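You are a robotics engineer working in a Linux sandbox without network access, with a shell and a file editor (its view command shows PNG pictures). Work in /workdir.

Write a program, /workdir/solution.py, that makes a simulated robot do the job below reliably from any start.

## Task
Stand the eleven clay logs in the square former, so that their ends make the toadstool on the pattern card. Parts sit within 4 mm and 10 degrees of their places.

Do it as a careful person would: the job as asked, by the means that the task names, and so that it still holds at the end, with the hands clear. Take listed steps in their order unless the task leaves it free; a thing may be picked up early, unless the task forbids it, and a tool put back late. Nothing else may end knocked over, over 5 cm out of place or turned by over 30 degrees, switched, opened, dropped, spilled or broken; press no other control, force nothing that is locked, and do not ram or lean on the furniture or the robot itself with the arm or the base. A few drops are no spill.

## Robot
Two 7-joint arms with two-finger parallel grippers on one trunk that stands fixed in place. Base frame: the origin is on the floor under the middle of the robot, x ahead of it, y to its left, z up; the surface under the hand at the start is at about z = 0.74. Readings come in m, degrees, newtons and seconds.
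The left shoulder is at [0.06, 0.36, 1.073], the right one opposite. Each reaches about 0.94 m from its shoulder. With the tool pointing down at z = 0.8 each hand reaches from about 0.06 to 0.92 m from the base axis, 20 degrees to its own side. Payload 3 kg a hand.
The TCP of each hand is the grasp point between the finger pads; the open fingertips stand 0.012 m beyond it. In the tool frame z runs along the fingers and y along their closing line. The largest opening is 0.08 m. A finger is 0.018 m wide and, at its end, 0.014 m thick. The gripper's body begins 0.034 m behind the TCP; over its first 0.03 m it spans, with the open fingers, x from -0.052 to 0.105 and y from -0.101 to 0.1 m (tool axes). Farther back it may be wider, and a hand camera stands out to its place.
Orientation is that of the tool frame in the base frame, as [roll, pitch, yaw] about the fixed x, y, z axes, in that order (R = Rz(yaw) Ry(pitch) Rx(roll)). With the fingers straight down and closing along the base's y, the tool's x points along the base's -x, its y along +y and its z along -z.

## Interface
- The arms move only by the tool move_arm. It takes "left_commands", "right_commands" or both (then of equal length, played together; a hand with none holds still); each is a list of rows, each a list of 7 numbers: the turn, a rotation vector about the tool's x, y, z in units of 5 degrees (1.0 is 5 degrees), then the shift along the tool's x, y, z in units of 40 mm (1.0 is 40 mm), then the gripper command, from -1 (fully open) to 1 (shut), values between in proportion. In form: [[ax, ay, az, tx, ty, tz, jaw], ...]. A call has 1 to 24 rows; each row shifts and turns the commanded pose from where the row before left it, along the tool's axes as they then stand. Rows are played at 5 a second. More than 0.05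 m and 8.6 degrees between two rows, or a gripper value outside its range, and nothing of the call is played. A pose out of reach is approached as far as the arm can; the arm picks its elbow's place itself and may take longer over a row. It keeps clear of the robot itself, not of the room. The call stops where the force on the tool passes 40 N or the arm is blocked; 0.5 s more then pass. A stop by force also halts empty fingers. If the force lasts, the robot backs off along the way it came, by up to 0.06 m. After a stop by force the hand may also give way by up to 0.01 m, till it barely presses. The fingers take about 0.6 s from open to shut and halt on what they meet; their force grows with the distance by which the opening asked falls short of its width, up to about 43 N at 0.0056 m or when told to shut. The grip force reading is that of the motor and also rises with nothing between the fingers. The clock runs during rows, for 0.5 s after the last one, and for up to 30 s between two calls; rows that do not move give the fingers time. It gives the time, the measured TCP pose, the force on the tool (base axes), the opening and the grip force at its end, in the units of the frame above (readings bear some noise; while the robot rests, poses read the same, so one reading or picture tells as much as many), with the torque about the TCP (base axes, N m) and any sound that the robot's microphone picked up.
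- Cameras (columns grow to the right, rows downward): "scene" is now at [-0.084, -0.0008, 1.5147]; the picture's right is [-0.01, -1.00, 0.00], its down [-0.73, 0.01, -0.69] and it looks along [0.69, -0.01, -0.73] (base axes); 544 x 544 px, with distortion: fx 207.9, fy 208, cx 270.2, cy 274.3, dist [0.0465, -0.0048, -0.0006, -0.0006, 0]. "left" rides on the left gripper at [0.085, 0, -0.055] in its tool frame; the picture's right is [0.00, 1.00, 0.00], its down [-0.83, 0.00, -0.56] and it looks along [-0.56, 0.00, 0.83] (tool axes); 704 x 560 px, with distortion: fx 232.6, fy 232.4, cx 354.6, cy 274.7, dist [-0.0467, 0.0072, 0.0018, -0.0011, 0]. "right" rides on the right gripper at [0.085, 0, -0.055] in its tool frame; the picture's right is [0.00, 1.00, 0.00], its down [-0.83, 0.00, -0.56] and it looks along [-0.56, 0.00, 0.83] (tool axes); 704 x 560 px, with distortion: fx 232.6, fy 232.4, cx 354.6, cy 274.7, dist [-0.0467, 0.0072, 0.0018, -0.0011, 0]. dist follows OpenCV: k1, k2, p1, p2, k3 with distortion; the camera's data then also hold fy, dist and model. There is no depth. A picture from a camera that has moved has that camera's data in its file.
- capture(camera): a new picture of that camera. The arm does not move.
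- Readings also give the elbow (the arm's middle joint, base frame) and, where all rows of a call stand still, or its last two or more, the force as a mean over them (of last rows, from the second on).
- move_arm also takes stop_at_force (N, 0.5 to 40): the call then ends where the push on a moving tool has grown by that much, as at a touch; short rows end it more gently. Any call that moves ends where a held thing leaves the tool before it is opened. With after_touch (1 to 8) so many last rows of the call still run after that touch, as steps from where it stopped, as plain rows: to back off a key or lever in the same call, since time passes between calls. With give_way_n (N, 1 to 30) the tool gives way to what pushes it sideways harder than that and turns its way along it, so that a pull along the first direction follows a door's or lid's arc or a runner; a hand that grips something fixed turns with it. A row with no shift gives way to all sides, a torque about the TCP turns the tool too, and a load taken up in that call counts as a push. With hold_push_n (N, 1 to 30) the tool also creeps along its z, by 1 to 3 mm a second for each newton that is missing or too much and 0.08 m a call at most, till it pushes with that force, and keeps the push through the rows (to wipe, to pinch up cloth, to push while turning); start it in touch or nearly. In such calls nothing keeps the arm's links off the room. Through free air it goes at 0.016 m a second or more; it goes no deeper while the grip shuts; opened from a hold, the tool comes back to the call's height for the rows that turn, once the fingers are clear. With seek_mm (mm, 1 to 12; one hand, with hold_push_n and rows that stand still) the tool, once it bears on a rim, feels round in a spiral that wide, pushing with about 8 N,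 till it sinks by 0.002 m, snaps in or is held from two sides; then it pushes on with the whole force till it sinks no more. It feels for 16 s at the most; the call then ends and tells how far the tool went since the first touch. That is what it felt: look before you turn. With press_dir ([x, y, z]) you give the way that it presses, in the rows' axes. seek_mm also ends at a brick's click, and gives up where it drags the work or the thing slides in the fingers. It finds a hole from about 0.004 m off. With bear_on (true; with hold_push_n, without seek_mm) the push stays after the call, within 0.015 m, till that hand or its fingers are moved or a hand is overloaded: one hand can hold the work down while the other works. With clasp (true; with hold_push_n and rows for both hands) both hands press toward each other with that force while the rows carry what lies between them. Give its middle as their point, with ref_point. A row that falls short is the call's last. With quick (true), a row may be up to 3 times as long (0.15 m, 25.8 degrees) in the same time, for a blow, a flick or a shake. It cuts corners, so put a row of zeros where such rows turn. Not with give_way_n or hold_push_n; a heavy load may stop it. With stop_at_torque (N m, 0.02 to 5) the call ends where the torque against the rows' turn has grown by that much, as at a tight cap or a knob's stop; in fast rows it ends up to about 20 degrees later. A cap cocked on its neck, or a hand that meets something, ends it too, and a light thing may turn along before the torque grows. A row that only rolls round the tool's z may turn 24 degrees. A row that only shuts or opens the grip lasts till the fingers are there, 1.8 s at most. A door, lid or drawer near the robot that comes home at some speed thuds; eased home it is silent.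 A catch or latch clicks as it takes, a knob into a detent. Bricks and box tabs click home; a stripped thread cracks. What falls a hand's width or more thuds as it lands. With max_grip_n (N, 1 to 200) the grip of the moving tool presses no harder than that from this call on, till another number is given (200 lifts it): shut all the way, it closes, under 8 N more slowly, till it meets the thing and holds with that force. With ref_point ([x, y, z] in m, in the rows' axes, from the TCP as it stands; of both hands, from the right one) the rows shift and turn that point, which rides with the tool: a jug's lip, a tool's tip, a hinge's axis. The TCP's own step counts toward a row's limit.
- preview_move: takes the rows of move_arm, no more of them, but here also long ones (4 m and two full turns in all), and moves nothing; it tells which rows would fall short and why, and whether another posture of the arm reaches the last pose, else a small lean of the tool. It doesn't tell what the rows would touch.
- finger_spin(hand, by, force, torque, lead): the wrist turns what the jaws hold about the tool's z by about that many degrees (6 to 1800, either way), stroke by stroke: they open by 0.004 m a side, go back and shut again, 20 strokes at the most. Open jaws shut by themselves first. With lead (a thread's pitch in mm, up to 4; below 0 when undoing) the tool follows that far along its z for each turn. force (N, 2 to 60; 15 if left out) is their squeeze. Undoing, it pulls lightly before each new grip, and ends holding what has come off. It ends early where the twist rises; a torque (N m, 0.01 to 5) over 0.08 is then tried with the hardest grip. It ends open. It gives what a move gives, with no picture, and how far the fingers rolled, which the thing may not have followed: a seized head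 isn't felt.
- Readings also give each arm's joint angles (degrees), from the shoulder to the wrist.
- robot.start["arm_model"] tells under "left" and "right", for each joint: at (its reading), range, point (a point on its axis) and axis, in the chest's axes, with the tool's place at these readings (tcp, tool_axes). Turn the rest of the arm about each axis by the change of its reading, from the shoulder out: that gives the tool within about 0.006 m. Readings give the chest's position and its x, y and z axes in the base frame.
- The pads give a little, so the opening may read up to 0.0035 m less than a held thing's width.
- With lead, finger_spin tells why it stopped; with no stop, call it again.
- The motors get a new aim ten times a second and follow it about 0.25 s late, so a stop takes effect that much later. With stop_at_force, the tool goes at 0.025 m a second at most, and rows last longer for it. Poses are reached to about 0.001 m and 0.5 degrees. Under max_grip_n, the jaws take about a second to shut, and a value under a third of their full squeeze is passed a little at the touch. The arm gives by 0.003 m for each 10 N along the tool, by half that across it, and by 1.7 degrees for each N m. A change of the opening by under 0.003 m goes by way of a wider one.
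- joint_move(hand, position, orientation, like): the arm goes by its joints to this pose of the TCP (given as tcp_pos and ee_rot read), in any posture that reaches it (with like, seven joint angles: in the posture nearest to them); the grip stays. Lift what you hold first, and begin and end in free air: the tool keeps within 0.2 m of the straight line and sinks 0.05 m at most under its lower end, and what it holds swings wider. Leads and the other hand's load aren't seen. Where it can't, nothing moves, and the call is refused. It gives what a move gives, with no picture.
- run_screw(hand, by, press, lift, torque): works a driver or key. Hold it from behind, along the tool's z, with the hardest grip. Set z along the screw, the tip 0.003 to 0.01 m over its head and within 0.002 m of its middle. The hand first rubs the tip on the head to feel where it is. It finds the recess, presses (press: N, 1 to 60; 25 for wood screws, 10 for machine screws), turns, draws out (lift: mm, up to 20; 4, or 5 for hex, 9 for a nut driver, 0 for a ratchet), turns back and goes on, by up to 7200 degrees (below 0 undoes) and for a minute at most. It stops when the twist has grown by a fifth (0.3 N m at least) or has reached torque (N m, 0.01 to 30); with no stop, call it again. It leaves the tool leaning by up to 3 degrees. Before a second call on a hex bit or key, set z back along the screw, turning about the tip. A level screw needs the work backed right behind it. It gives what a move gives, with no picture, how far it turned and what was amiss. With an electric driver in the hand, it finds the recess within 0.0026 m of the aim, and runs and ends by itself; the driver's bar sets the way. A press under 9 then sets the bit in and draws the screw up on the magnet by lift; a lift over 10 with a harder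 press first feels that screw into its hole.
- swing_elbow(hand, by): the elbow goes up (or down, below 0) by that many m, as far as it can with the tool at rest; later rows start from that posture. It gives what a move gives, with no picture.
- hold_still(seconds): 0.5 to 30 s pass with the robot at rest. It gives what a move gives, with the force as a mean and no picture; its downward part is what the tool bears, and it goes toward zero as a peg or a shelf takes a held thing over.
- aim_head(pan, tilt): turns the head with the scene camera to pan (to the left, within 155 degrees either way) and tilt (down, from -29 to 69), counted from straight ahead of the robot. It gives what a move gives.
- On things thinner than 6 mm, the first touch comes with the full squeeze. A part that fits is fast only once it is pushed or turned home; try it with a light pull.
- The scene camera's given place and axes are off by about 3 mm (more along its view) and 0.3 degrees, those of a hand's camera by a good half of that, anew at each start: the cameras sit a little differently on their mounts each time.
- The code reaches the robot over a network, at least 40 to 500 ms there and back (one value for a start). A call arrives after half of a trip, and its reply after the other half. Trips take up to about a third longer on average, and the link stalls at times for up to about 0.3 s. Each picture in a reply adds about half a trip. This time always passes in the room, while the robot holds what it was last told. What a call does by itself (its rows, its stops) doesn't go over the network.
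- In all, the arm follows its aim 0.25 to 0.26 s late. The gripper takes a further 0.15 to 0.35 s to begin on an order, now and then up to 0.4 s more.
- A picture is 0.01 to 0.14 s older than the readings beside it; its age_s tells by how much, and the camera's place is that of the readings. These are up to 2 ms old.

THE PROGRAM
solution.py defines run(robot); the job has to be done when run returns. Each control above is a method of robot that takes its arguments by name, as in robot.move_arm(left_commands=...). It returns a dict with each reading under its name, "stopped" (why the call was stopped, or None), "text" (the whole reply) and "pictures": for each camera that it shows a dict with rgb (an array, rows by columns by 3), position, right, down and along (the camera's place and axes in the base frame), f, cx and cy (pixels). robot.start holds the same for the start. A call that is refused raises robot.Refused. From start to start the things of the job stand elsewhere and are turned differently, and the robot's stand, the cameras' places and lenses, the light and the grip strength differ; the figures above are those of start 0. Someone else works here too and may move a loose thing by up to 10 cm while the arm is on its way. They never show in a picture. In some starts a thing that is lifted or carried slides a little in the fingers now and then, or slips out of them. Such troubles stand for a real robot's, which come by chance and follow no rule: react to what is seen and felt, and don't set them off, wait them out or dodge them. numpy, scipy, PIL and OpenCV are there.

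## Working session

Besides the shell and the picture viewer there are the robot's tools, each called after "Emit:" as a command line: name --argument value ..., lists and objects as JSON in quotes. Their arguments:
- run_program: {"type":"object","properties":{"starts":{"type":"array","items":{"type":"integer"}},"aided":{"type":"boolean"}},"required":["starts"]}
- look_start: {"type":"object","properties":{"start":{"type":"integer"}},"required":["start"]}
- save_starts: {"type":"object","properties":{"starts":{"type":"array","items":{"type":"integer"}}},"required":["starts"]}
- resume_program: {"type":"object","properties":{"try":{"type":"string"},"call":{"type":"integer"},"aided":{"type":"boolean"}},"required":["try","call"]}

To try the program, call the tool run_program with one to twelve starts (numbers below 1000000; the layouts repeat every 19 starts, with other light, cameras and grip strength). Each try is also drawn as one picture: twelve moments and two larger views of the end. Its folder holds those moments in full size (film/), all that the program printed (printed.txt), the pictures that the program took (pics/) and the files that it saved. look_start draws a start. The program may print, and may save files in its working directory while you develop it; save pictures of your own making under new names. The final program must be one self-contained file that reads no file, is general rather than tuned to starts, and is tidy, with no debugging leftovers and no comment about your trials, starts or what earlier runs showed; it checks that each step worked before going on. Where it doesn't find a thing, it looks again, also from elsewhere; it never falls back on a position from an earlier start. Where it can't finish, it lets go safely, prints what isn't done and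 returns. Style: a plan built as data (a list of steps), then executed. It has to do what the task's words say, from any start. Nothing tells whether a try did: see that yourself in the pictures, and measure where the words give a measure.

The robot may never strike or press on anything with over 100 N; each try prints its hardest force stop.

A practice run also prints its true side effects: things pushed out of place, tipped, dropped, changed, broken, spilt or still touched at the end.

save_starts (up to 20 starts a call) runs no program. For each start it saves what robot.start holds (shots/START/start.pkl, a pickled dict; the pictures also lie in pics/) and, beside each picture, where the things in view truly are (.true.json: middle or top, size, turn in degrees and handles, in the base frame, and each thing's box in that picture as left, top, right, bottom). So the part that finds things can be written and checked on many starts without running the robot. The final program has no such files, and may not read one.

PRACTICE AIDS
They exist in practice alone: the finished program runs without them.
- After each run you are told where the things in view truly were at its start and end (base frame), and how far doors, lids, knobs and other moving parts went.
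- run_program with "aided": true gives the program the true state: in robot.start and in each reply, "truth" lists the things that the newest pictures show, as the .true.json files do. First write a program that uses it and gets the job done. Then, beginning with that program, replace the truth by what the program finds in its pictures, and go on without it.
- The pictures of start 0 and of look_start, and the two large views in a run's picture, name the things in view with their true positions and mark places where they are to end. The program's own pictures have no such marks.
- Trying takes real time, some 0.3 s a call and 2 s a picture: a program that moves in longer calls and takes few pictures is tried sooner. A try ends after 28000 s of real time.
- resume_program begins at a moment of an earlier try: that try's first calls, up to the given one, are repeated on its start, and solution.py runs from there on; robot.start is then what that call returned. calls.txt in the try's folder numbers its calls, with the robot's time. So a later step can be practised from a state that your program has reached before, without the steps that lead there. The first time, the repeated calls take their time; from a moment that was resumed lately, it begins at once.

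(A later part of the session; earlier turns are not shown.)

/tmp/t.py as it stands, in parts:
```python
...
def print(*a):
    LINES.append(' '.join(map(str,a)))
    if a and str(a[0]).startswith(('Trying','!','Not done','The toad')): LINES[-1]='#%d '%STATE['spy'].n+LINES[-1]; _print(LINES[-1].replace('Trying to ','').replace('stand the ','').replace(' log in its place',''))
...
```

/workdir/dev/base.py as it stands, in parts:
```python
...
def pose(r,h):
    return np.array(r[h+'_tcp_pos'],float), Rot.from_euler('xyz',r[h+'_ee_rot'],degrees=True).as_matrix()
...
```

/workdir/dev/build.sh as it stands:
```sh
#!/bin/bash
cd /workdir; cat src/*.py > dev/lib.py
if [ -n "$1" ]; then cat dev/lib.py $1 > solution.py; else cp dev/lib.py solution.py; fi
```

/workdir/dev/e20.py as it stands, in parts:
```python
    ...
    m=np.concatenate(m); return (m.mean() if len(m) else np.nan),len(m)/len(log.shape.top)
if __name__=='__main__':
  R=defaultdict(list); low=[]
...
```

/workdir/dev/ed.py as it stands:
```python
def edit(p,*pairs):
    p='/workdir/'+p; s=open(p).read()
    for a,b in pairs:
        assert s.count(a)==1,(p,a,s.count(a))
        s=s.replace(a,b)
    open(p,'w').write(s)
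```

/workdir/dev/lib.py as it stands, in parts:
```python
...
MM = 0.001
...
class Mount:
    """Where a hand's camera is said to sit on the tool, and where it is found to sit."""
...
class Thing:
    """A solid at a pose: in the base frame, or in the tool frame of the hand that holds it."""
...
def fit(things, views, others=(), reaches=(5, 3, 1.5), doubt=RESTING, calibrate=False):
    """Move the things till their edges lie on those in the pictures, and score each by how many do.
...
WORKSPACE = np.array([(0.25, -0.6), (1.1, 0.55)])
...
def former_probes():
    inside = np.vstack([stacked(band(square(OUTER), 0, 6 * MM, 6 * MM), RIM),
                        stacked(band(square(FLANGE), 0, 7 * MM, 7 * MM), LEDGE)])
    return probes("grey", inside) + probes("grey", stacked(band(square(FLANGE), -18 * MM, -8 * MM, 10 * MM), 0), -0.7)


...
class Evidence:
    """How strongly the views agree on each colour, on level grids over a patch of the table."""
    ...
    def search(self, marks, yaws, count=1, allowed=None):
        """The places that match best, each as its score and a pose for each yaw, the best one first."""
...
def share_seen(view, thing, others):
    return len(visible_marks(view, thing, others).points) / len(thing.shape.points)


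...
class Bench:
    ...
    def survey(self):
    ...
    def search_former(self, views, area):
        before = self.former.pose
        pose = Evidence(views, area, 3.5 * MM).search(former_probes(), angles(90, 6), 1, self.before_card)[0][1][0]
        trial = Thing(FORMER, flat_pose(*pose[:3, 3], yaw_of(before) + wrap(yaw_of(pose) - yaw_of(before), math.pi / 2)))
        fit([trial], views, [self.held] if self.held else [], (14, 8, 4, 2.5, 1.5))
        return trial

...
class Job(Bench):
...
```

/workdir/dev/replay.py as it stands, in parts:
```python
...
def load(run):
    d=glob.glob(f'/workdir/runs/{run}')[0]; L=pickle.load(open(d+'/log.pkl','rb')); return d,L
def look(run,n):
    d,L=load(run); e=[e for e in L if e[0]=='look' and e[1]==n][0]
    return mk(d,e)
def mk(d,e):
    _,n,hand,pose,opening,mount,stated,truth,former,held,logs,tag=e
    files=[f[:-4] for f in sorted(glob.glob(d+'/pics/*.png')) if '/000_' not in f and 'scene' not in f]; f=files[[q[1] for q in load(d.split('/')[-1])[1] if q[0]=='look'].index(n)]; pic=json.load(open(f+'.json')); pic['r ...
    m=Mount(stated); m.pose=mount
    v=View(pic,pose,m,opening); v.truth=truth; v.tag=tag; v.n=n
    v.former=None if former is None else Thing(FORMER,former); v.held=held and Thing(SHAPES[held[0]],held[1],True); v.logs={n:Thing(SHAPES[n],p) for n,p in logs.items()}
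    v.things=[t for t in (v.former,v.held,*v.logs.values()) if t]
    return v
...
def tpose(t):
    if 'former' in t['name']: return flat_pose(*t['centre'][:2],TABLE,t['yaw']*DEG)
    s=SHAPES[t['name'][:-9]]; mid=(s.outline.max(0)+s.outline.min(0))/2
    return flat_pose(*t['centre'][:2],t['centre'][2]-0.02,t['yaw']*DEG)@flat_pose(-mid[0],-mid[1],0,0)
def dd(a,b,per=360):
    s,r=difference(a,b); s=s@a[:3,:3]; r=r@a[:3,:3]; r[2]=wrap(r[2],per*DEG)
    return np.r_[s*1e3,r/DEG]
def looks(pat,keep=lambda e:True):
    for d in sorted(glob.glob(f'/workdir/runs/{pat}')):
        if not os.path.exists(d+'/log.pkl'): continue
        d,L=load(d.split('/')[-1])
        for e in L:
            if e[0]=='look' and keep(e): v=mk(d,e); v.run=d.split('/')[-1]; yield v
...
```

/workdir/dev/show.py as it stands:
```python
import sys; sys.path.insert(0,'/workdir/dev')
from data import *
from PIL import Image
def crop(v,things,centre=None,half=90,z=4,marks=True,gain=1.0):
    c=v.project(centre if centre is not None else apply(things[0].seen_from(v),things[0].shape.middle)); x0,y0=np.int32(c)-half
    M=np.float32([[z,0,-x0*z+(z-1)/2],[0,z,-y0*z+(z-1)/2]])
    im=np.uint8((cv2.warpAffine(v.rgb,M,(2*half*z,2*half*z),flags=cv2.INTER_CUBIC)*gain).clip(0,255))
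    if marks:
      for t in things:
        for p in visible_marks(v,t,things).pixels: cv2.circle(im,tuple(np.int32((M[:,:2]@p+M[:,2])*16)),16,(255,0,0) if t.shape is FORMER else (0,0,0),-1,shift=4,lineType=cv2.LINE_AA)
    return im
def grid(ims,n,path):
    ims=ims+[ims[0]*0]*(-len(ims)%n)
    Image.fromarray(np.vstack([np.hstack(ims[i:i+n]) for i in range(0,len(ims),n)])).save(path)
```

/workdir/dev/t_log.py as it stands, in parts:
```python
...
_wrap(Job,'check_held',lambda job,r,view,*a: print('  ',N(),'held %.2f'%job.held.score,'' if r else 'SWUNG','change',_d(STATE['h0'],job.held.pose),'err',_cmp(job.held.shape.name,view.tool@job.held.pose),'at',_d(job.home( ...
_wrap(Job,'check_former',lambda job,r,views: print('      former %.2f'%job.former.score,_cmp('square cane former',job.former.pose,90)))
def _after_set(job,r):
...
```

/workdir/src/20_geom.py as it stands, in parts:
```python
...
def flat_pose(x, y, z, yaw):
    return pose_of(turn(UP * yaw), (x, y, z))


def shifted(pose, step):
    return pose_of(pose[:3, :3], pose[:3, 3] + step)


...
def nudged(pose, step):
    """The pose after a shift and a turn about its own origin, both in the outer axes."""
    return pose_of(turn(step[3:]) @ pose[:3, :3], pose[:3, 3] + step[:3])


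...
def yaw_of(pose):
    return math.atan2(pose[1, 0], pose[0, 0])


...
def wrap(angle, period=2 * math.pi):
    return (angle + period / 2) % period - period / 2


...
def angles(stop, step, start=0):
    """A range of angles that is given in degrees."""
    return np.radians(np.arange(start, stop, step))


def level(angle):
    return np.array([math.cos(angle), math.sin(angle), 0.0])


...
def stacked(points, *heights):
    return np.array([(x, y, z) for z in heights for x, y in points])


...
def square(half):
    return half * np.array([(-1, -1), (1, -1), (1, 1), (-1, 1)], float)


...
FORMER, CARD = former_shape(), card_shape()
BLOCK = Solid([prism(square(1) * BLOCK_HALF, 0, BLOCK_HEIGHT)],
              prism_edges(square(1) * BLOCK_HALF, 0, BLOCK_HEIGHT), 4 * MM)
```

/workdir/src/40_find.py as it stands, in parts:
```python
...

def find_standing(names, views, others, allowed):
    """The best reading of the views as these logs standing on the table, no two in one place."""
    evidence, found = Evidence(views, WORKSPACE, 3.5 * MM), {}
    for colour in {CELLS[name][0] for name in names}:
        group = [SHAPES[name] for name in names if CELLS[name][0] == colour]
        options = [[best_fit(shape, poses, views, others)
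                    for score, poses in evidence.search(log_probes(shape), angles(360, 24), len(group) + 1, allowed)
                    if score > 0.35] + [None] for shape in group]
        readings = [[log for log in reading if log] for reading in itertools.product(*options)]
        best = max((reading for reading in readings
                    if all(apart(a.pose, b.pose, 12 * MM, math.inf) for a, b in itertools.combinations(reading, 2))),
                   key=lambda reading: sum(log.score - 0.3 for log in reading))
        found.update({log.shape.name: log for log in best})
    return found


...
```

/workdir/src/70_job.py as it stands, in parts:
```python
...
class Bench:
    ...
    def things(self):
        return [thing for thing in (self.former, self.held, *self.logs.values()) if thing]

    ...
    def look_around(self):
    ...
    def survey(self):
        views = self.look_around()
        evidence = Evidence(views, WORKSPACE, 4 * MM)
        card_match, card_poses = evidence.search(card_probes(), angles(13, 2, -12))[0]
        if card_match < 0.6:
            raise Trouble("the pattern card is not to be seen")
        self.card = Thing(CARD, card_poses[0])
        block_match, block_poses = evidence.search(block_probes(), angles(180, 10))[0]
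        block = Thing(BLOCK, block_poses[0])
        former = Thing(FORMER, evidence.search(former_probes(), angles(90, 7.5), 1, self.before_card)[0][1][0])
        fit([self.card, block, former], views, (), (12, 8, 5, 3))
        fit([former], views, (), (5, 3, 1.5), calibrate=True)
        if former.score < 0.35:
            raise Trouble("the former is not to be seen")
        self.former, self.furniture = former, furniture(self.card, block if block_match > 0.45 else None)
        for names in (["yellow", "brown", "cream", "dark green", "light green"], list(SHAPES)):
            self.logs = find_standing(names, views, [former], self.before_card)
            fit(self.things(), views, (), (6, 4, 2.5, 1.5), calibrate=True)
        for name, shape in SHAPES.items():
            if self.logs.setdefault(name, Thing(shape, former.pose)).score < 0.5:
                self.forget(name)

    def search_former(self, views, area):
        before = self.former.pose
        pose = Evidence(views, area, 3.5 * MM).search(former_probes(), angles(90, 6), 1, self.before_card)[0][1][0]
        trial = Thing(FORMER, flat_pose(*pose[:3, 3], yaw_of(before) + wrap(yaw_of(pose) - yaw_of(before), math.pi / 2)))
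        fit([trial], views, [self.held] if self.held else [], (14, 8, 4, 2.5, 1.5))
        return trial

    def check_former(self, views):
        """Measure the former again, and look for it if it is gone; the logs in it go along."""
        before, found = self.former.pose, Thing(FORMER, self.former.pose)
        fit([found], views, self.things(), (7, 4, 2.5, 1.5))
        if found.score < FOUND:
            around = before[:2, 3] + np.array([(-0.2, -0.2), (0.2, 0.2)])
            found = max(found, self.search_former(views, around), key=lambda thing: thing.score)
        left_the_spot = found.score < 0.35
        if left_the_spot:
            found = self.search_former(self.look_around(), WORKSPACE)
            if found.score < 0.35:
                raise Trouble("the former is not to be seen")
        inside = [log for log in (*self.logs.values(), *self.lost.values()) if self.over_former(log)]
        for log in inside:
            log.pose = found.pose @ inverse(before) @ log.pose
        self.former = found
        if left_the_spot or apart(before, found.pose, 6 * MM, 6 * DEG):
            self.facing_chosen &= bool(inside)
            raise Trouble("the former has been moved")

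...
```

View /tmp/a.png

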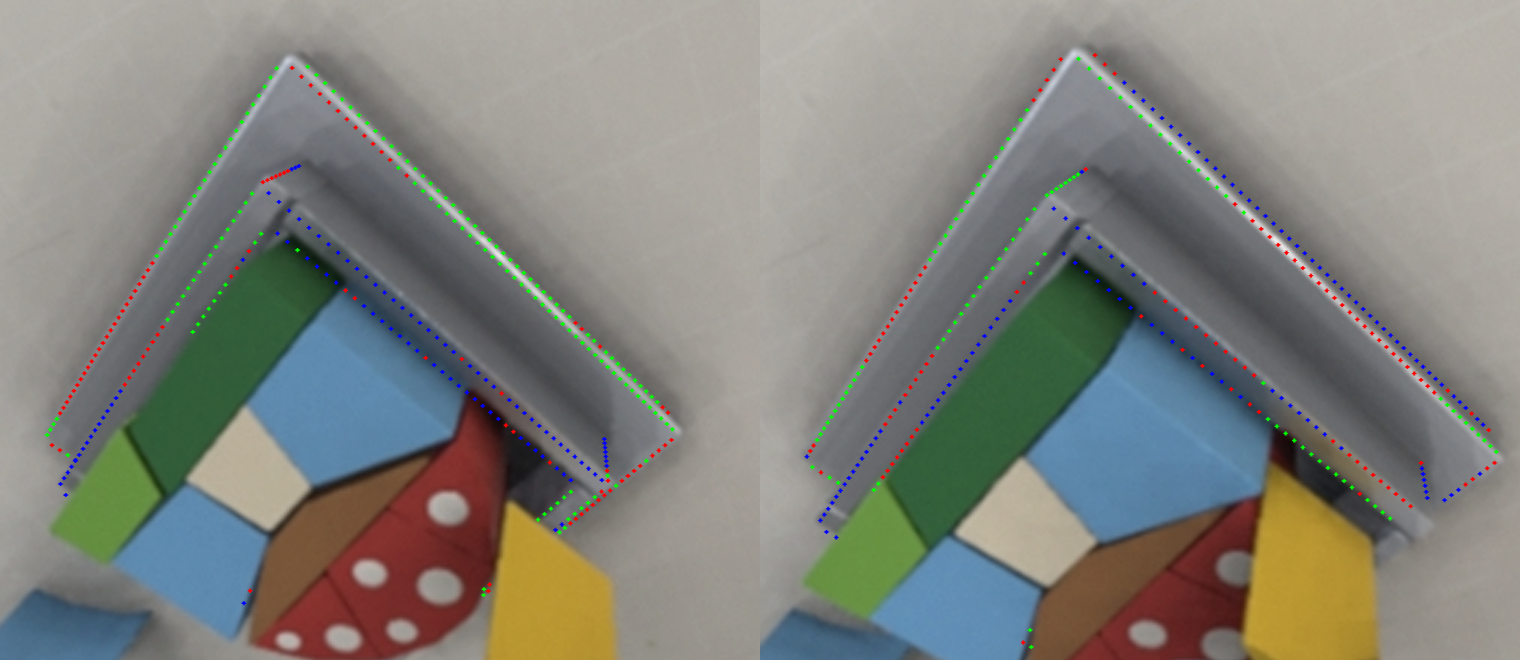

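```bash
cd /workdir && export OMP_NUM_THREADS=1 && cat > dev/e28.py <<'E'
import sys,time; sys.path.insert(0,'/workdir/dev')
from replay import *
R=[]
for pat in sys.argv[2:]:
  for v in looks(pat,lambda e:e[11] in('look','pick','let_go')):
    if 'square cane former' not in v.truth: continue
    if not (np.linalg.norm(v.eye-v.former.pose[:3,3])<0.3 and share_seen(v,v.former,v.things)>0.3) and v.tag!='look': continue
    tp=tpose(v.truth['square cane former']); t0=time.time()
    a=Thing(FORMER,v.former.pose); fit([a],[v],v.things,(7,4,2.5,1.5)); t1=time.time()
    T=[Thing(FORMER,shifted(a.pose,s)) for s in stacked(square(1.3*MM),0)]
    for t in T: fit([t],[v],v.things,(2.5,1.5))
    b=max([a]+T,key=lambda t:t.score); t2=time.time()
    rng=np.random.default_rng(v.n); f=Thing(FORMER,nudged(a.pose,np.r_[level(rng.uniform(0,7))*rng.uniform(0.012,0.06),0,0,rng.uniform(-0.3,0.3)])); fit([f],[v],v.things,(7,4,2.5,1.5))
    R.append((v.run,v.n,v.tag,a.score,b.score,f.score,share_seen(v,a,v.things),*dd(tp,a.pose,90)[[0,1,5]],*dd(tp,b.pose,90)[[0,1,5]],t1-t0,t2-t1))
pickle.dump(R,open(f'/tmp/e28_{sys.argv[1]}.pkl','wb'))
E
(python3 dev/e28.py a '024_start6[345]' 023_start56 023_start60 '019_start4[46]' &  python3 dev/e28.py b '024_start6[678]' 023_start62 023_start61 '022_start5[78]'; wait) 2>&1 | tail; cat > dev/e28b.py <<'E'
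import pickle,numpy as np
R=pickle.load(open('/tmp/e28_a.pkl','rb'))+pickle.load(open('/tmp/e28_b.pkl','rb'))
np.set_printoptions(precision=2,suppress=True,linewidth=200)
for tag in ('look','let_go','pick'):
    Q=[r for r in R if r[2]==tag]; A=np.array([r[3:] for r in Q]); P=[0,1,5,50]; E=[50,90,99,100]
    runs=np.array([r[0] for r in Q])
    print(tag,len(Q),'score a',np.percentile(A[:,0],P),'b',np.percentile(A[:,1],P),'false',np.percentile(A[:,2],E),'time',A[:,-2:].mean(0))
    print('    err a',np.percentile(np.linalg.norm(A[:,4:6],axis=1),E),np.percentile(abs(A[:,6]),E),'b',np.percentile(np.linalg.norm(A[:,7:9],axis=1),E),np.percentile(abs(A[:,9]),E))
    for i in np.argsort(-np.linalg.norm(A[:,7:9],axis=1))[:4]: print('      ',*Q[i][:2],A[i,:-2])
E
python3 dev/e28b.py
```

```text
look 315 score a [0.34 0.51 0.56 0.69] b [0.5  0.53 0.56 0.69] false [0.15 0.22 0.31 0.46] time [0.08 0.15]
    err a [0.49 0.85 1.06 1.58] [0.26 0.57 0.77 1.04] b [0.49 0.84 1.05 1.09] [0.26 0.57 0.71 1.04]
       024_start67 167 [0.67 0.67 0.11 0.48 1.03 0.34 1.04 1.03 0.34 1.04]
       022_start58 271 [ 0.72  0.72  0.06  0.51  0.23 -1.04  0.06  0.23 -1.04  0.06]
       022_start58 428 [ 0.71  0.71  0.15  0.42 -0.1  -1.05  0.03 -0.1  -1.05  0.03]
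       022_start58 430 [ 0.63  0.63  0.07  0.43 -0.01 -1.05  0.08 -0.01 -1.05  0.08]
let_go 160 score a [0.47 0.52 0.56 0.67] b [0.47 0.52 0.56 0.68] false [0.14 0.24 0.38 0.44] time [0.08 0.15]
    err a [0.47 0.82 0.97 1.01] [0.25 0.56 0.72 0.82] b [0.47 0.83 0.99 1.01] [0.25 0.57 0.72 0.82]
       024_start67 68 [0.76 0.76 0.21 0.59 0.93 0.39 0.53 0.93 0.39 0.53]
       022_start58 107 [ 0.62  0.63  0.13  0.56 -0.42 -0.83  0.17 -0.42 -0.9   0.12]
       019_start46 35 [0.69 0.69 0.1  0.7  0.98 0.12 0.57 0.98 0.12 0.57]
       023_start62 235 [ 0.58  0.63  0.3   0.42 -0.6   0.14 -0.4  -0.42 -0.87 -0.62]
pick 106 score a [0.41 0.44 0.49 0.66] b [0.47 0.49 0.51 0.67] false [0.18 0.33 0.61 0.66] time [0.07 0.14]
    err a [0.65 1.6  3.34 3.62] [0.21 0.72 1.34 1.55] b [0.66 1.47 4.05 4.43] [0.21 0.65 1.18 1.56]
       022_start57 290 [ 0.46  0.47  0.33  0.57  3.06 -1.37  1.14  4.11 -1.67  0.62]
       023_start62 200 [0.57 0.57 0.29 0.55 1.3  3.37 1.33 1.5  3.79 0.91]
       023_start62 252 [ 0.41  0.53  0.13  0.31 -0.37  1.95 -0.09 -0.35  3.5   0.05]
       023_start62 141 [ 0.53  0.54  0.36  0.52  0.92  2.78  1.34 -0.32  2.96  0.91]
```

```bash
cd /workdir && export OMP_NUM_THREADS=1 && cat > dev/e29.py <<'E'
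import sys; sys.path.insert(0,'/workdir/dev')
from replay import *
import types
run='024_start68'; d,L=load(run)
job=Job(types.SimpleNamespace(start=pickle.load(open('/workdir/shots/%d/start.pkl'%(int(run.split('start')[1])%19),'rb'))))
room=[e for e in L if e[0]=='room'][-1]; job.card=Thing(CARD,room[1]); job.furniture=room[2]
vs=[mk(d,e) for e in L if e[0]=='look' and 216<e[1]<=233]; v=vs[0]; job.former=v.former; job.logs=v.logs
print([(q.n,q.tag) for q in vs]); tp=tpose([q for q in vs if 'square cane former' in q.truth][0].truth['square cane former'])
for sc,poses in Evidence(vs,WORKSPACE,3.5*MM).search(former_probes(),angles(90,6),3,job.before_card): print(sc,dd(tp,poses[0],90))
t=job.search_former(vs,WORKSPACE); print(t.score,dd(tp,t.pose,90))
t=Thing(FORMER,tp); fit([t],vs,v.things,(4,2.5,1.5)); print(t.score,dd(tp,t.pose,90))
t=Thing(FORMER,tp); fit([t],vs,[],(4,2.5,1.5)); print(t.score,dd(tp,t.pose,90))
t=job.search_former([look(run,216)],tp[:2,3]+np.array([(-0.2, -0.2), (0.2, 0.2)])); print(t.score,dd(tp,t.pose,90))
E
python3 dev/e29.py
```

```text
[(218, 'look_around'), (220, 'look_around'), (222, 'look_around'), (224, 'look_around'), (227, 'look_around'), (229, 'look_around'), (231, 'look_around'), (233, 'look_around')]
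0.3281615 [ 446.24 -186.16    0.      0.      0.    -17.  ]
0.3265912 [ 0.26 -0.66  0.    0.    0.    1.  ]
0.27952588 [ 455.81 -163.6     0.      0.      0.    -23.  ]
0.2725425555791643 [ 453.68 -188.22    0.      0.      0.    -21.88]
0.546206122972962 [-0.32 -0.7  -0.    0.    0.   -0.05]
0.4865473456964851 [-0.27 -0.72 -0.    0.    0.   -0.07]
0.42313992118112814 [-0.05 -0.56 -0.   -0.   -0.    0.19]
```

```bash
cd /workdir && export OMP_NUM_THREADS=1 && python3 - <<'E'
import sys; sys.path.insert(0,'dev')
from ed import edit
edit('src/40_find.py',('''def find_standing(names''','''def best_former(poses, views, others, reaches):
    """Fit the former from each of the poses. Its edges run side by side, so the best fit is then tried a little aside."""
    for reaches in (reaches, (2.5, 1.5)):
        trials = [Thing(FORMER, pose) for pose in poses]
        for trial in trials:
            fit([trial], views, others, reaches)
        best = max(trials, key=lambda trial: trial.score)
        poses = [best.pose] + [shifted(best.pose, step) for step in stacked(square(1.3 * MM), 0)]
    return best


def find_standing(names'''))
edit('src/70_job.py',('''        block = Thing(BLOCK, block_poses[0])
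        former = Thing(FORMER, evidence.search(former_probes(), angles(90, 7.5), 1, self.before_card)[0][1][0])
        fit([self.card, block, former], views, (), (12, 8, 5, 3))
''','''        block, former = Thing(BLOCK, block_poses[0]), self.search_former(views, WORKSPACE)
        fit([self.card, block], views, (), (12, 8, 5, 3))
'''),
('''    def search_former(self, views, area):
        before = self.former.pose
        pose = Evidence(views, area, 3.5 * MM).search(former_probes(), angles(90, 6), 1, self.before_card)[0][1][0]
        trial = Thing(FORMER, flat_pose(*pose[:3, 3], yaw_of(before) + wrap(yaw_of(pose) - yaw_of(before), math.pi / 2)))
        fit([trial], views, [self.held] if self.held else [], (14, 8, 4, 2.5, 1.5))
        return trial
''','''    def search_former(self, views, area, facing=0.0):
        places = Evidence(views, area, 4 * MM).search(former_probes(), facing + angles(45, 6, -45), 3, self.before_card)
        return best_former([poses[0] for _, poses in places], views, [self.held] if self.held else [], (14, 8, 5, 3))
'''),
('''        before, found = self.former.pose, Thing(FORMER, self.former.pose)
        fit([found], views, self.things(), (7, 4, 2.5, 1.5))
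''','''        before = self.former.pose
        found = best_former([before], views, self.things(), (7, 4, 2.5))
'''),
("self.search_former(views, around)","self.search_former(views, around, yaw_of(before))"),
("self.search_former(self.look_around(), WORKSPACE)","self.search_former(self.look_around(), WORKSPACE, yaw_of(before))"))
E
dev/build.sh; python3 dev/e29.py; ls dev; cat dev/data.py
```

```text
[(218, 'look_around'), (220, 'look_around'), (222, 'look_around'), (224, 'look_around'), (227, 'look_around'), (229, 'look_around'), (231, 'look_around'), (233, 'look_around')]
0.3281615 [ 446.24 -186.16    0.      0.      0.    -17.  ]
0.3265912 [ 0.26 -0.66  0.    0.    0.    1.  ]
0.27952588 [ 455.81 -163.6     0.      0.      0.    -23.  ]
0.48622152171817307 [-0.29 -0.72 -0.    0.   -0.   -0.06]
0.546206122972962 [-0.32 -0.7  -0.    0.    0.   -0.05]
0.4865473456964851 [-0.27 -0.72 -0.    0.    0.   -0.07]
0.4203151427656815 [-0.05 -0.56  0.   -0.   -0.    0.19]
base.py
build.sh
c2.pkl
c3.pkl
calib2.py
calib3.py
calib4.py
calib_shapes.py
cam.py
card.py
colours.py
data.py
drop.sh
e1.py
e10.py
e11.py
e12.py
e13.py
e14.py
e15.py
e16.py
e17.py
e18.py
e19.py
e2.py
e20.py
e21.py
e22.py
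e23.py
e24.py
e25.py
e26.py
e27.py
e28.py
e28b.py
e29.py
e3.py
e4.py
e5.py
e6.py
e7.py
e8.py
e9.py
ed.py
final.py
grips.py
lib.py
mont.py
moved.py
old
ov.py
replay.py
room0.pkl
room1.pkl
room10.pkl
room11.pkl
room12.pkl
room13.pkl
room14.pkl
room15.pkl
room16.pkl
room17.pkl
room18.pkl
room2.pkl
room3.pkl
room4.pkl
room5.pkl
room6.pkl
room7.pkl
room8.pkl
room9.pkl
show.py
t_calib.py
t_drop.py
t_grip.py
t_log.py
t_shape.py
t_survey.py
t_touch.py
t_track.py
import sys,pickle,glob; sys.path.insert(0,'/workdir/dev')
from lib import *
np.set_printoptions(suppress=True,linewidth=200)
FILES=sorted(glob.glob('/workdir/runs/00[78]*/views.pkl'),key=lambda f:int(f.split('start')[1].split('/')[0]))
def true_thing(t):
    if 'former' in t['name']: return Thing(FORMER,flat_pose(*t['centre'][:2],TABLE,t['yaw']*DEG))
    s=SHAPES[t['name'][:-9]]; mid=(s.outline.max(0)+s.outline.min(0))/2
    return Thing(s,flat_pose(*t['centre'][:2],TABLE,t['yaw']*DEG)@flat_pose(-mid[0],-mid[1],0,0))
def survey(i):
    D=[d for d in pickle.load(open(FILES[i],'rb')) if d[0]=='survey']
    M={d[1]:Mount(d[5]) for d in D}
    V=[View(d[2],d[4],M[d[1]],d[3]) for d in D]
    T={t['name']:t for d in D for t in d[6]}
    return V,T,{n.replace(' clay log',''):true_thing(t) for n,t in T.items() if 'log' in n or 'former' in n}
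```

```bash
cd /workdir && export OMP_NUM_THREADS=1 && cat > dev/e30.py <<'E'
import sys,time; sys.path.insert(0,'/workdir/dev')
from replay import *
import types
def replay_survey(run,mod=lambda rgb:rgb):
    d,L=load(run)
    job=Job(types.SimpleNamespace(start=pickle.load(open('/workdir/shots/%d/start.pkl'%(int(run.split('start')[1])%19),'rb'))))
    vs=[mk(d,e) for e in [e for e in L if e[0]=='look'][:8]]; T={}
    for v in vs: T.update(v.truth); v.rgb=mod(v.rgb)
    for k in (0,4):
        m=Mount(vs[k].mount.stated)
        for v in vs[k:k+4]: v.mount=m
    job.look_around=lambda:vs; t0=time.time()
    try: job.survey()
    except Trouble as t: print(run,t); return
    E={n:dd(tpose(T[n]),l.pose) for n,l in job.logs.items() if n in T}
    print(run,'%.0fs'%(time.time()-t0),'former %.2f'%job.former.score,dd(tpose(T['square cane former']),job.former.pose,90)[[0,1,5]] if T else '','min %.2f'%min(l.score for l in job.logs.values()),'err %.1f %.0f'%(max([np.linalg.norm(e[:3]) for e in E.values()]+[0]),max([abs(e[5]) for e in E.values()]+[0])),list(job.lost),len(job.furniture),flush=True)
if __name__=='__main__':
    for pat in sys.argv[1:]:
        for d in sorted(glob.glob(f'/workdir/runs/{pat}')): replay_survey(d.split('/')[-1])
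E
(python3 dev/e30.py '024*' '019_start4*' > /tmp/a & python3 dev/e30.py '022*' '023_start6*' '020*' > /tmp/b; wait) 2>&1 | tail; cat /tmp/a /tmp/b
```

```text
024_start63 65s former 0.65 [-0.17 -0.12 -0.06] min 0.76 err 0.6 1 [] 3092
024_start64 64s former 0.64 [-0.01 -1.06  0.22] min 0.79 err 1.0 2 [] 3092
024_start65 62s former 0.67 [-0.36  0.08  0.6 ] min 0.79 err 0.9 1 [] 3092
024_start66 62s former 0.65 [-0.02 -0.18 -0.43] min 0.75 err 0.6 1 [] 3092
024_start67 61s former 0.70 [0.65 0.44 0.57] min 0.57 err 2.8 175 [] 3092
024_start68 51s former 0.61 [-0.07 -0.65  0.06] min 0.78 err 0.6 1 [] 3092
019_start44 54s former 0.63 [ 0.18  0.08 -0.16] min 0.70 err 0.8 1 [] 3092
019_start46 50s former 0.67 [ 0.1  -0.24  0.5 ] min 0.79 err 0.8 1 [] 3092
019_start48 44s former 0.66 [0.65 0.3  0.58] min 0.67 err 0.7 2 [] 3092
022_start56 63s former 0.62 [-0.36  0.53  0.27] min 0.84 err 0.7 1 [] 3092
022_start57 63s former 0.70 [-0.03  0.92  0.58] min 0.78 err 0.8 1 [] 3092
022_start58 65s former 0.69 [-0.26 -0.54  0.13] min 0.78 err 1.0 1 [] 3092
022_start59 64s former 0.70 [ 0.19  0.84 -0.21] min 0.79 err 0.8 1 [] 3092
023_start60 56s former 0.68 [-0.15  0.03 -0.14] min 0.80 err 0.6 1 [] 3092
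023_start61 53s former 0.62 [ 0.11 -0.23 -0.18] min 0.75 err 1.1 1 [] 3092
023_start62 55s former 0.63 [-0.24 -0.24  0.04] min 0.82 err 1.0 1 [] 3092
020_start12 51s former 0.61 [-0.19  0.35  0.11] min 0.73 err 0.8 1 [] 3092
020_start17 45s former 0.73 [-0.36 -0.26 -0.26] min 0.76 err 0.6 1 [] 3092
```

```bash
cd /workdir && dev/build.sh dev/t_log.py; ls runs/024_start68
```

```text
calls.txt
film
film.png
log.pkl
log.txt
pics
printed.txt
solution.py
```

Emit:
run_program --starts '[69,70,71,72,73,74]' --aided true

```text
start 69: the program ran to its end; ended at 514 s after 247 calls; force stops 0; side effects: none; picture: runs/025_start69/film.png
truly, at the start (base frame, m): square cane former middle [0.626, -0.081, 0.756], turned 13.0 degrees; dark green clay log middle [0.647, -0.354, 0.76], turned 108.0 degrees; light green clay log middle [0.664, 0.029, 0.76], turned 21.0 degrees; small blue clay log middle [0.483, 0.051, 0.76], turned -127.0 degrees; cream clay log middle [0.745, -0.044, 0.76], turned -153.0 degrees; large blue clay log middle [0.729, -0.193, 0.76], turned -104.0 degrees; brown clay log middle [0.715, 0.034, 0.76], turned -69.0 degrees; small red clay log middle [0.558, -0.18, 0.76], turned 76.0 degrees; large red clay log middle [0.477, -0.104, 0.76], turned -68.0 degrees; medium red clay log middle [0.628, -0.274, 0.76], turned -98.0 degrees; yellow clay log middle [0.592, 0.024, 0.76], turned -167.0 degrees; curved blue clay log middle [0.51, -0.181, 0.76], turned 35.0 degrees; picket fence middle [0.652, 0.257, 0.755], turned -84.0 degrees; picket fence middle [0.699, 0.257, 0.755], turned -95.0 degrees; blue garden seat middle [0.599, 0.26, 0.755], turned -102.0 degrees; rose arch middle [0.605, 0.334, 0.768], turned -82.0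 degrees
truly, at the end (base frame, m): square cane former middle [0.626, -0.081, 0.756], turned 13.0 degrees; dark green clay log middle [0.595, -0.075, 0.77], turned -76.0 degrees; light green clay log middle [0.603, -0.107, 0.77], turned -77.0 degrees; small blue clay log middle [0.613, -0.06, 0.77], turned -76.0 degrees; cream clay log middle [0.612, -0.08, 0.77], turned -77.0 degrees; large blue clay log middle [0.623, -0.104, 0.77], turned -77.0 degrees; brown clay log middle [0.626, -0.08, 0.77], turned -77.0 degrees; small red clay log middle [0.638, -0.053, 0.77], turned -77.0 degrees; large red clay log middle [0.646, -0.076, 0.77], turned -77.0 degrees; medium red clay log middle [0.648, -0.097, 0.77], turned -77.0 degrees; yellow clay log middle [0.642, -0.054, 0.77], turned -76.0 degrees; curved blue clay log middle [0.653, -0.098, 0.77], turned -76.0 degrees; baking pin middle [0.622, -0.485, 0.818], turned -90.0 degrees; baking pin middle [0.672, -0.485, 0.818], turned -90.0 degrees; garden base middle [0.582, 0.512, 0.753], turned -90.0 degrees; baking pin middle [0.722, -0.485, 0.818], turned -90.0 degrees
#162 ! press dark green (6.3 1.1 0.2|0.1 0.4 -1.5)
#247 The toadstool stands in the former.

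start 70: the program ran to its end; ended at 536 s after 220 calls; force stops 0; side effects: none; picture: runs/025_start70/film.png
truly, at the start (base frame, m): square cane former middle [0.7, -0.086, 0.756], turned 154.0 degrees; dark green clay log middle [0.517, 0.005, 0.76], turned -40.0 degrees; light green clay log middle [0.582, 0.116, 0.76], turned 74.0 degrees; small blue clay log middle [0.635, 0.134, 0.76], turned 88.0 degrees; cream clay log middle [0.567, -0.118, 0.76], turned -148.0 degrees; large blue clay log middle [0.692, -0.29, 0.76], turned 157.0 degrees; brown clay log middle [0.453, -0.164, 0.76], turned 14.0 degrees; small red clay log middle [0.538, -0.3, 0.76], turned 80.0 degrees; large red clay log middle [0.455, 0.008, 0.76], turned -95.0 degrees; medium red clay log middle [0.53, -0.191, 0.76], turned -21.0 degrees; yellow clay log middle [0.752, 0.066, 0.76], turned -66.0 degrees; curved blue clay log middle [0.703, -0.227, 0.76], turned -159.0 degrees; blue garden seat middle [0.599, 0.26, 0.755], turned -102.0 degrees; stone well middle [0.537, 0.26, 0.75], turned -90.0 degrees; picket fence middle [0.652, 0.257, 0.755], turned -84.0 degrees; tiny purple toadstool middle [0.469, 0.262, 0.758], turned -90.0 degrees
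truly, at the end (base frame, m): square cane former middle [0.7, -0.086, 0.756], turned 154.0 degrees; dark green clay log middle [0.68, -0.063, 0.77], turned -116.0 degrees; light green clay log middle [0.665, -0.091, 0.77], turned -116.0 degrees; small blue clay log middle [0.703, -0.062, 0.77], turned -115.0 degrees; cream clay log middle [0.69, -0.076, 0.77], turned -116.0 degrees; large blue clay log middle [0.684, -0.102, 0.77], turned -117.0 degrees; brown clay log middle [0.701, -0.086, 0.77], turned -116.0 degrees; small red clay log middle [0.727, -0.071, 0.77], turned -117.0 degrees; large red clay log middle [0.719, -0.095, 0.77], turned -116.0 degrees; medium red clay log middle [0.707, -0.112, 0.77], turned -116.0 degrees; yellow clay log middle [0.73, -0.075, 0.77], turned -115.0 degrees; curved blue clay log middle [0.709, -0.117, 0.77], turned -116.0 degrees; baking pin middle [0.622, -0.485, 0.818], turned -90.0 degrees; baking pin middle [0.672, -0.485, 0.818], turned -90.0 degrees; garden base middle [0.582, 0.512, 0.753], turned -90.0 degrees; baking pin middle [0.722, -0.485, 0.818], turned -90.0 degrees
#220 The toadstool stands in the former.

start 71: the program ran to its end; ended at 496 s after 233 calls; force stops 0; side effects: none; picture: runs/025_start71/film.png
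truly, at the start (base frame, m): square cane former middle [0.534, -0.193, 0.756], turned 35.0 degrees; dark green clay log middle [0.646, -0.227, 0.76], turned -66.0 degrees; light green clay log middle [0.746, 0.113, 0.76], turned -129.0 degrees; small blue clay log middle [0.731, -0.072, 0.76], turned 16.0 degrees; cream clay log middle [0.785, -0.088, 0.76], turned 127.0 degrees; large blue clay log middle [0.683, -0.053, 0.76], turned -179.0 degrees; brown clay log middle [0.759, 0.043, 0.76], turned -121.0 degrees; small red clay log middle [0.724, -0.253, 0.76], turned -105.0 degrees; large red clay log middle [0.637, 0.153, 0.76], turned 107.0 degrees; medium red clay log middle [0.83, -0.148, 0.76], turned 29.0 degrees; yellow clay log middle [0.681, -0.145, 0.76], turned 122.0 degrees; curved blue clay log middle [0.831, -0.24, 0.76], turned -121.0 degrees; baking pin middle [0.672, -0.435, 0.818], turned -90.0 degrees; baking pin middle [0.722, -0.435, 0.818], turned -90.0 degrees; drilled pin block middle [0.722, -0.435, 0.754], turned -90.0 degrees; baking pin middle [0.772, -0.435, 0.818], turned -90.0 degrees
truly, at the end (base frame, m): square cane former middle [0.534, -0.193, 0.756], turned 35.0 degrees; dark green clay log middle [0.504, -0.199, 0.77], turned -53.0 degrees; light green clay log middle [0.52, -0.225, 0.77], turned -54.0 degrees; small blue clay log middle [0.515, -0.179, 0.77], turned -54.0 degrees; cream clay log middle [0.521, -0.197, 0.77], turned -53.0 degrees; large blue clay log middle [0.541, -0.215, 0.77], turned -54.0 degrees; brown clay log middle [0.535, -0.192, 0.77], turned -54.0 degrees; small red clay log middle [0.534, -0.162, 0.77], turned -55.0 degrees; large red clay log middle [0.551, -0.18, 0.77], turned -54.0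 degrees; medium red clay log middle [0.561, -0.198, 0.77], turned -54.0 degrees; yellow clay log middle [0.54, -0.161, 0.77], turned -55.0 degrees; curved blue clay log middle [0.567, -0.198, 0.77], turned -54.0 degrees; garden base middle [0.632, 0.562, 0.753], turned -90.0 degrees; baking pin middle [0.672, -0.435, 0.818], turned -90.0 degrees; tiny orange toadstool middle [0.482, 0.447, 0.758], turned -90.0 degrees; baking pin middle [0.722, -0.435, 0.818], turned -90.0 degrees
#233 The toadstool stands in the former.

start 72: the program ran to its end; ended at 604 s after 277 calls; force stops 0; side effects: none; picture: runs/025_start72/film.png
truly, at the start (base frame, m): square cane former middle [0.749, 0.052, 0.756], turned -20.0 degrees; dark green clay log middle [0.547, 0.026, 0.76], turned 176.0 degrees; light green clay log middle [0.679, 0.225, 0.76], turned -22.0 degrees; small blue clay log middle [0.606, 0.186, 0.76], turned -65.0 degrees; cream clay log middle [0.754, -0.073, 0.76], turned -94.0 degrees; large blue clay log middle [0.884, -0.024, 0.76], turned -59.0 degrees; brown clay log middle [0.871, 0.183, 0.76], turned 117.0 degrees; small red clay log middle [0.73, 0.235, 0.76], turned 110.0 degrees; large red clay log middle [0.768, -0.182, 0.76], turned 101.0 degrees; medium red clay log middle [0.815, -0.094, 0.76], turned -40.0 degrees; yellow clay log middle [0.681, -0.093, 0.76], turned -63.0 degrees; curved blue clay log middle [0.771, -0.29, 0.76], turned 143.0 degrees; baking pin middle [0.722, -0.385, 0.818], turned -90.0 degrees; baking pin middle [0.772, -0.385, 0.818], turned -90.0 degrees; tiny purple toadstool middle [0.569, 0.362, 0.758], turned -90.0 degrees; drilled pin block middle [0.772, -0.385, 0.754], turned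 -90.0 degrees
truly, at the end (base frame, m): square cane former middle [0.749, 0.052, 0.756], turned -20.0 degrees; dark green clay log middle [0.726, 0.075, 0.77], turned -110.0 degrees; light green clay log middle [0.715, 0.045, 0.77], turned -110.0 degrees; small blue clay log middle [0.749, 0.077, 0.77], turned -110.0 degrees; cream clay log middle [0.737, 0.061, 0.77], turned -109.0 degrees; large blue clay log middle [0.734, 0.036, 0.77], turned -110.0 degrees; brown clay log middle [0.749, 0.052, 0.77], turned -110.0 degrees; small red clay log middle [0.774, 0.069, 0.77], turned -110.0 degrees; large red clay log middle [0.768, 0.045, 0.77], turned -110.0 degrees; medium red clay log middle [0.758, 0.027, 0.77], turned -110.0 degrees; yellow clay log middle [0.779, 0.067, 0.77], turned -110.0 degrees; curved blue clay log middle [0.762, 0.023, 0.77], turned -111.0 degrees; tiny orange toadstool middle [0.532, 0.497, 0.758], turned -90.0 degrees; tiny yellow toadstool middle [0.582, 0.427, 0.758], turned -90.0 degrees; garden base middle [0.682, 0.612, 0.753], turned -90.0 degrees; orange snail middle [0.646, 0.433, 0.756], turned -70.0 degrees
#41 large red: the large red log is not as it was.
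#277 The toadstool stands in the former.

start 73: the program ran to its end; ended at 521 s after 255 calls; force stops 0; side effects: none; picture: runs/025_start73/film.png
truly, at the start (base frame, m): square cane former middle [0.736, -0.116, 0.756], turned -113.0 degrees; dark green clay log middle [0.846, -0.056, 0.76], turned 75.0 degrees; light green clay log middle [0.675, 0.098, 0.76], turned 133.0 degrees; small blue clay log middle [0.696, 0.032, 0.76], turned -85.0 degrees; cream clay log middle [0.738, 0.154, 0.76], turned -150.0 degrees; large blue clay log middle [0.62, -0.265, 0.76], turned -174.0 degrees; brown clay log middle [0.801, 0.029, 0.76], turned 135.0 degrees; small red clay log middle [0.532, -0.159, 0.76], turned 126.0 degrees; large red clay log middle [0.522, 0.054, 0.76], turned -8.0 degrees; medium red clay log middle [0.738, -0.292, 0.76], turned 15.0 degrees; yellow clay log middle [0.609, -0.041, 0.76], turned -21.0 degrees; curved blue clay log middle [0.739, -0.373, 0.76], turned 52.0 degrees; baking pin middle [0.672, -0.485, 0.818], turned -90.0 degrees; baking pin middle [0.722, -0.485, 0.818], turned -90.0 degrees; blue garden seat middle [0.649, 0.26, 0.755], turned -102.0 degrees; stone well middle [0.587, 0.26, 0.75], turned -90.0 degrees
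truly, at the end (base frame, m): square cane former middle [0.736, -0.116, 0.756], turned -113.0 degrees; dark green clay log middle [0.714, -0.093, 0.77], turned -112.0 degrees; light green clay log middle [0.7, -0.123, 0.77], turned -114.0 degrees; small blue clay log middle [0.737, -0.092, 0.77], turned -113.0 degrees; cream clay log middle [0.724, -0.107, 0.77], turned -113.0 degrees; large blue clay log middle [0.72, -0.133, 0.77], turned -113.0 degrees; brown clay log middle [0.736, -0.116, 0.77], turned -113.0 degrees; small red clay log middle [0.761, -0.101, 0.77], turned -113.0 degrees; large red clay log middle [0.754, -0.124, 0.77], turned -113.0 degrees; medium red clay log middle [0.744, -0.142, 0.77], turned -113.0 degrees; yellow clay log middle [0.765, -0.106, 0.77], turned -115.0 degrees; curved blue clay log middle [0.748, -0.147, 0.77], turned -113.0 degrees; baking pin middle [0.672, -0.485, 0.818], turned -90.0 degrees; garden base middle [0.632, 0.512, 0.753], turned -90.0 degrees; baking pin middle [0.722, -0.485, 0.818], turned -90.0 degrees; drilled pin block middle [0.722, -0.485, 0.754], turned -90.0 degrees
#255 The toadstool stands in the former.

start 74: the program ran to its end; ended at 490 s after 217 calls; force stops 0; side effects: none; picture: runs/025_start74/film.png
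truly, at the start (base frame, m): square cane former middle [0.569, 0.004, 0.756], turned -169.0 degrees; dark green clay log middle [0.677, -0.123, 0.76], turned 88.0 degrees; light green clay log middle [0.759, 0.01, 0.76], turned 142.0 degrees; small blue clay log middle [0.741, 0.159, 0.76], turned 176.0 degrees; cream clay log middle [0.454, -0.096, 0.76], turned 41.0 degrees; large blue clay log middle [0.784, -0.149, 0.76], turned -130.0 degrees; brown clay log middle [0.533, 0.101, 0.76], turned -5.0 degrees; small red clay log middle [0.698, 0.215, 0.76], turned -140.0 degrees; large red clay log middle [0.81, 0.106, 0.76], turned 30.0 degrees; medium red clay log middle [0.589, -0.152, 0.76], turned 150.0 degrees; yellow clay log middle [0.671, 0.001, 0.76], turned 38.0 degrees; curved blue clay log middle [0.635, 0.139, 0.76], turned -99.0 degrees; tiny purple toadstool middle [0.519, 0.312, 0.758], turned -90.0 degrees; stone well middle [0.587, 0.31, 0.75], turned -90.0 degrees; tiny yellow toadstool middle [0.532, 0.377, 0.758], turned -90.0 degrees; blue garden seat middle [0.649, 0.31, 0.755], turned -102.0 degrees
truly, at the end (base frame, m): square cane former middle [0.569, 0.004, 0.756], turned -169.0 degrees; dark green clay log middle [0.539, 0.011, 0.77], turned -80.0 degrees; light green clay log middle [0.543, -0.02, 0.77], turned -80.0 degrees; small blue clay log middle [0.558, 0.024, 0.77], turned -79.0 degrees; cream clay log middle [0.555, 0.005, 0.77], turned -81.0 degrees; large blue clay log middle [0.566, -0.019, 0.77], turned -79.0 degrees; brown clay log middle [0.57, 0.004, 0.77], turned -79.0 degrees; small red clay log middle [0.583, 0.032, 0.77], turned -79.0 degrees; large red clay log middle [0.59, 0.008, 0.77], turned -79.0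 degrees; medium red clay log middle [0.591, -0.013, 0.77], turned -79.0 degrees; yellow clay log middle [0.588, 0.031, 0.77], turned -78.0 degrees; curved blue clay log middle [0.596, -0.014, 0.77], turned -80.0 degrees; garden base middle [0.632, 0.562, 0.753], turned -90.0 degrees; baking pin middle [0.672, -0.435, 0.818], turned -90.0 degrees; tiny orange toadstool middle [0.482, 0.447, 0.758], turned -90.0 degrees; baking pin middle [0.722, -0.435, 0.818], turned -90.0 degrees
#217 The toadstool stands in the former.
```

```bash
cd /workdir && export OMP_NUM_THREADS=1 && python3 dev/final.py 024 025 019; grep -h "forget\|identify" runs/025_*/log.txt | cut -c1-140; sed -n '/pick dark green/,/pick light green/p' runs/025_start69/log.txt | grep -v "measure [bcslm].* 4 " | cut -c1-220
```

```text
024_start63 11 dark green 1.5 medium red 1.4 | yellow 1 deg slides ['215:light green 21.9', '235:light green 19.2']
024_start64 11 medium red 1.6 large blue 1.5 | small blue 2 deg slides []
024_start65 11 large red 2.1 curved blue 1.9 | small blue 2 deg slides []
024_start66 11 medium red 2.5 curved blue 1.6 | large red -1 deg slides []
024_start67 11 small red 2.6 large red 2.1 | large red 1 deg slides []
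024_start68 11 yellow 2.6 brown 2.6 | yellow 2 deg slides ['275:curved blue 2.3']
025_start69 11 yellow 1.5 light green 1.3 | yellow 1 deg slides []
025_start70 11 curved blue 1.5 dark green 1.5 | yellow 1 deg slides []
025_start71 11 large blue 1.7 light green 1.6 | cream 2 deg slides ['107:medium red 2.4']
025_start72 11 medium red 1.9 light green 1.5 | cream 1 deg slides []
025_start73 11 yellow 2.9 small red 2.4 | yellow -2 deg slides []
025_start74 11 dark green 1.5 small blue 1.4 | cream -2 deg slides []
019_start15 11 large red 1.8 cream 1.5 | light green 2 deg slides []
019_start44 11 curved blue 1.6 dark green 1.2 | curved blue -2 deg slides ['107:medium red 2.3']
019_start46 11 large red 2.1 medium red 1.9 | curved blue -1 deg slides []
019_start48 11 medium red 1.8 small red 1.6 | yellow 1 deg slides []
      yellow [ 0.4  -0.34  0.31] [0.82 0.8  0.92] max 2.9
 curved blue [-0.35 -0.34 -0.37] [0.57 0.84 0.78] max 1.9
   large red [-0.47 -0.93  0.19] [0.59 0.67 0.63] max 2.1
   small red [ 0.42 -1.02 -0.06] [0.65 0.67 0.66] max 2.6
  medium red [-0.94 -0.94  0.19] [0.49 0.65 0.63] max 2.5
       brown [ 0.07 -0.55  0.19] [0.76 0.56 0.63] max 2.6
  small blue [-0.44  0.24  0.62] [0.57 0.46 0.7 ] max 1.6
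       cream [-0.45  0.16  0.25] [0.48 0.51 0.9 ] max 1.5
  large blue [ 0.14  0.09 -0.  ] [0.82 0.79 0.71] max 1.8
  dark green [-0.65  0.61  0.19] [0.51 0.56 0.88] max 1.5
 light green [-0.34  0.16 -0.06] [0.89 0.68 0.97] max 1.6
   #153 forget dark green set_in
#162 identify dark green [ 0.626 -0.081] 4 True 1s dark green 0.95 (0.2 -0.2 0.2|0.1 0.4 -1.4)
   #166 forget dark green press_home
#175 identify dark green [ 0.626 -0.081] 4 True 1s dark green 0.95 (-0.2 -0.0 0.2|-0.3 -0.0 -0.7)
   #192 forget light green set_in
#201 identify light green [ 0.626 -0.081] 4 True 1s light green 0.87 (-0.9 0.0 0.3|-0.8 0.7 0.2)
   #91 forget small red set_in
#100 identify red [ 0.534 -0.193] 4 True 1s small red 0.96 (0.1 0.2 0.2|-0.2 0.2 -3.2)
   #41 forget large red review
#50 identify red [ 0.768 -0.184] 4 False 0s
#61 identify red [ 0.862 -0.208] 4 True 5s large red 0.81 (-0.4 -0.5 0.0|0.0 0.0 0.7)
   #203 forget dark green set_in
#211 identify dark green [0.749 0.053] 4 True 1s dark green 0.85 (-0.1 0.7 0.4|-0.1 0.8 -1.1)
#133 pick dark green right firm cost 0.0 pitch -0 roll -0 w 12.0 closing [-0. -1.  0.] put lean 0 put pitch 0
   #136 measure dark green 1 0.84 err (-0.6 -0.4 0.0|0.0 0.0 -0.1) 
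   width 11.5 (0.1 -0.0 0.1|0.0 0.0 0.0)
   #142 held 0.87  change (0.2 -0.3 0.2|0.6 -0.0 0.9) err (-0.1 -0.4 0.3|0.4 0.1 0.7) at (-2.0 -5.2 49.3|0.4 0.1 0.5)
      former 0.68 (-0.4 0.6 0.0|0.0 -0.0 0.2)
   #144 held 0.80  change (0.1 0.0 0.0|0.1 -0.0 0.2) err (-0.6 -1.2 0.5|0.0 0.2 1.4) at (1.4 0.4 26.5|0.0 0.2 0.1)
      former 0.59 (-0.5 0.4 0.0|0.0 -0.0 0.0)
      former 0.63 (-0.3 0.5 0.0|0.0 -0.0 0.1)
   #153 measure dark green 1 0.71 err (-2.2 -0.7 0.0|0.0 0.0 -0.7) at (3.9 0.9 -0.0|0.0 -0.0 -0.8)
   #153 forget dark green set_in
      true: brown (-1 0.8 -0|-0 -0 -1.1) large r (0.5 0.4 -0|-0 -0 -0.1) cream (0.3 0.9 -0|-0 -0 -1.1) small r (0.6 0.8 -0|-0 -0 -1.1) medium  (0.3 0.3 -0|-0 -0 -0.1) small b (-0.4 0.6 -0|-0 -0 -1.1) large b (0.2 0.5 -0|
      former 0.60 (-0.0 0.4 0.0|0.0 -0.0 0.1)
   #162 measure dark green 4 0.95 err (0.2 -0.2 0.2|0.1 0.4 -1.4) at (6.3 1.1 0.2|0.1 0.4 -1.5)
#162 identify dark green [ 0.626 -0.081] 4 True 1s dark green 0.95 (0.2 -0.2 0.2|0.1 0.4 -1.4)
#162 ! press dark green (6.3 1.1 0.2|0.1 0.4 -1.5)
   #166 forget dark green press_home
      former 0.58 (-0.2 0.3 0.0|0.0 -0.0 0.1)
   #175 measure dark green 4 0.95 err (-0.2 -0.0 0.2|-0.3 -0.0 -0.7) at (0.4 0.6 0.2|-0.3 -0.0 -0.9)
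#175 identify dark green [ 0.626 -0.081] 4 True 1s dark green 0.95 (-0.2 -0.0 0.2|-0.3 -0.0 -0.7)
#175 pick light green right firm cost 0.0 pitch 0 roll -0 w 12.0 closing [-0. -1.  0.] put lean 0 put pitch 0
```

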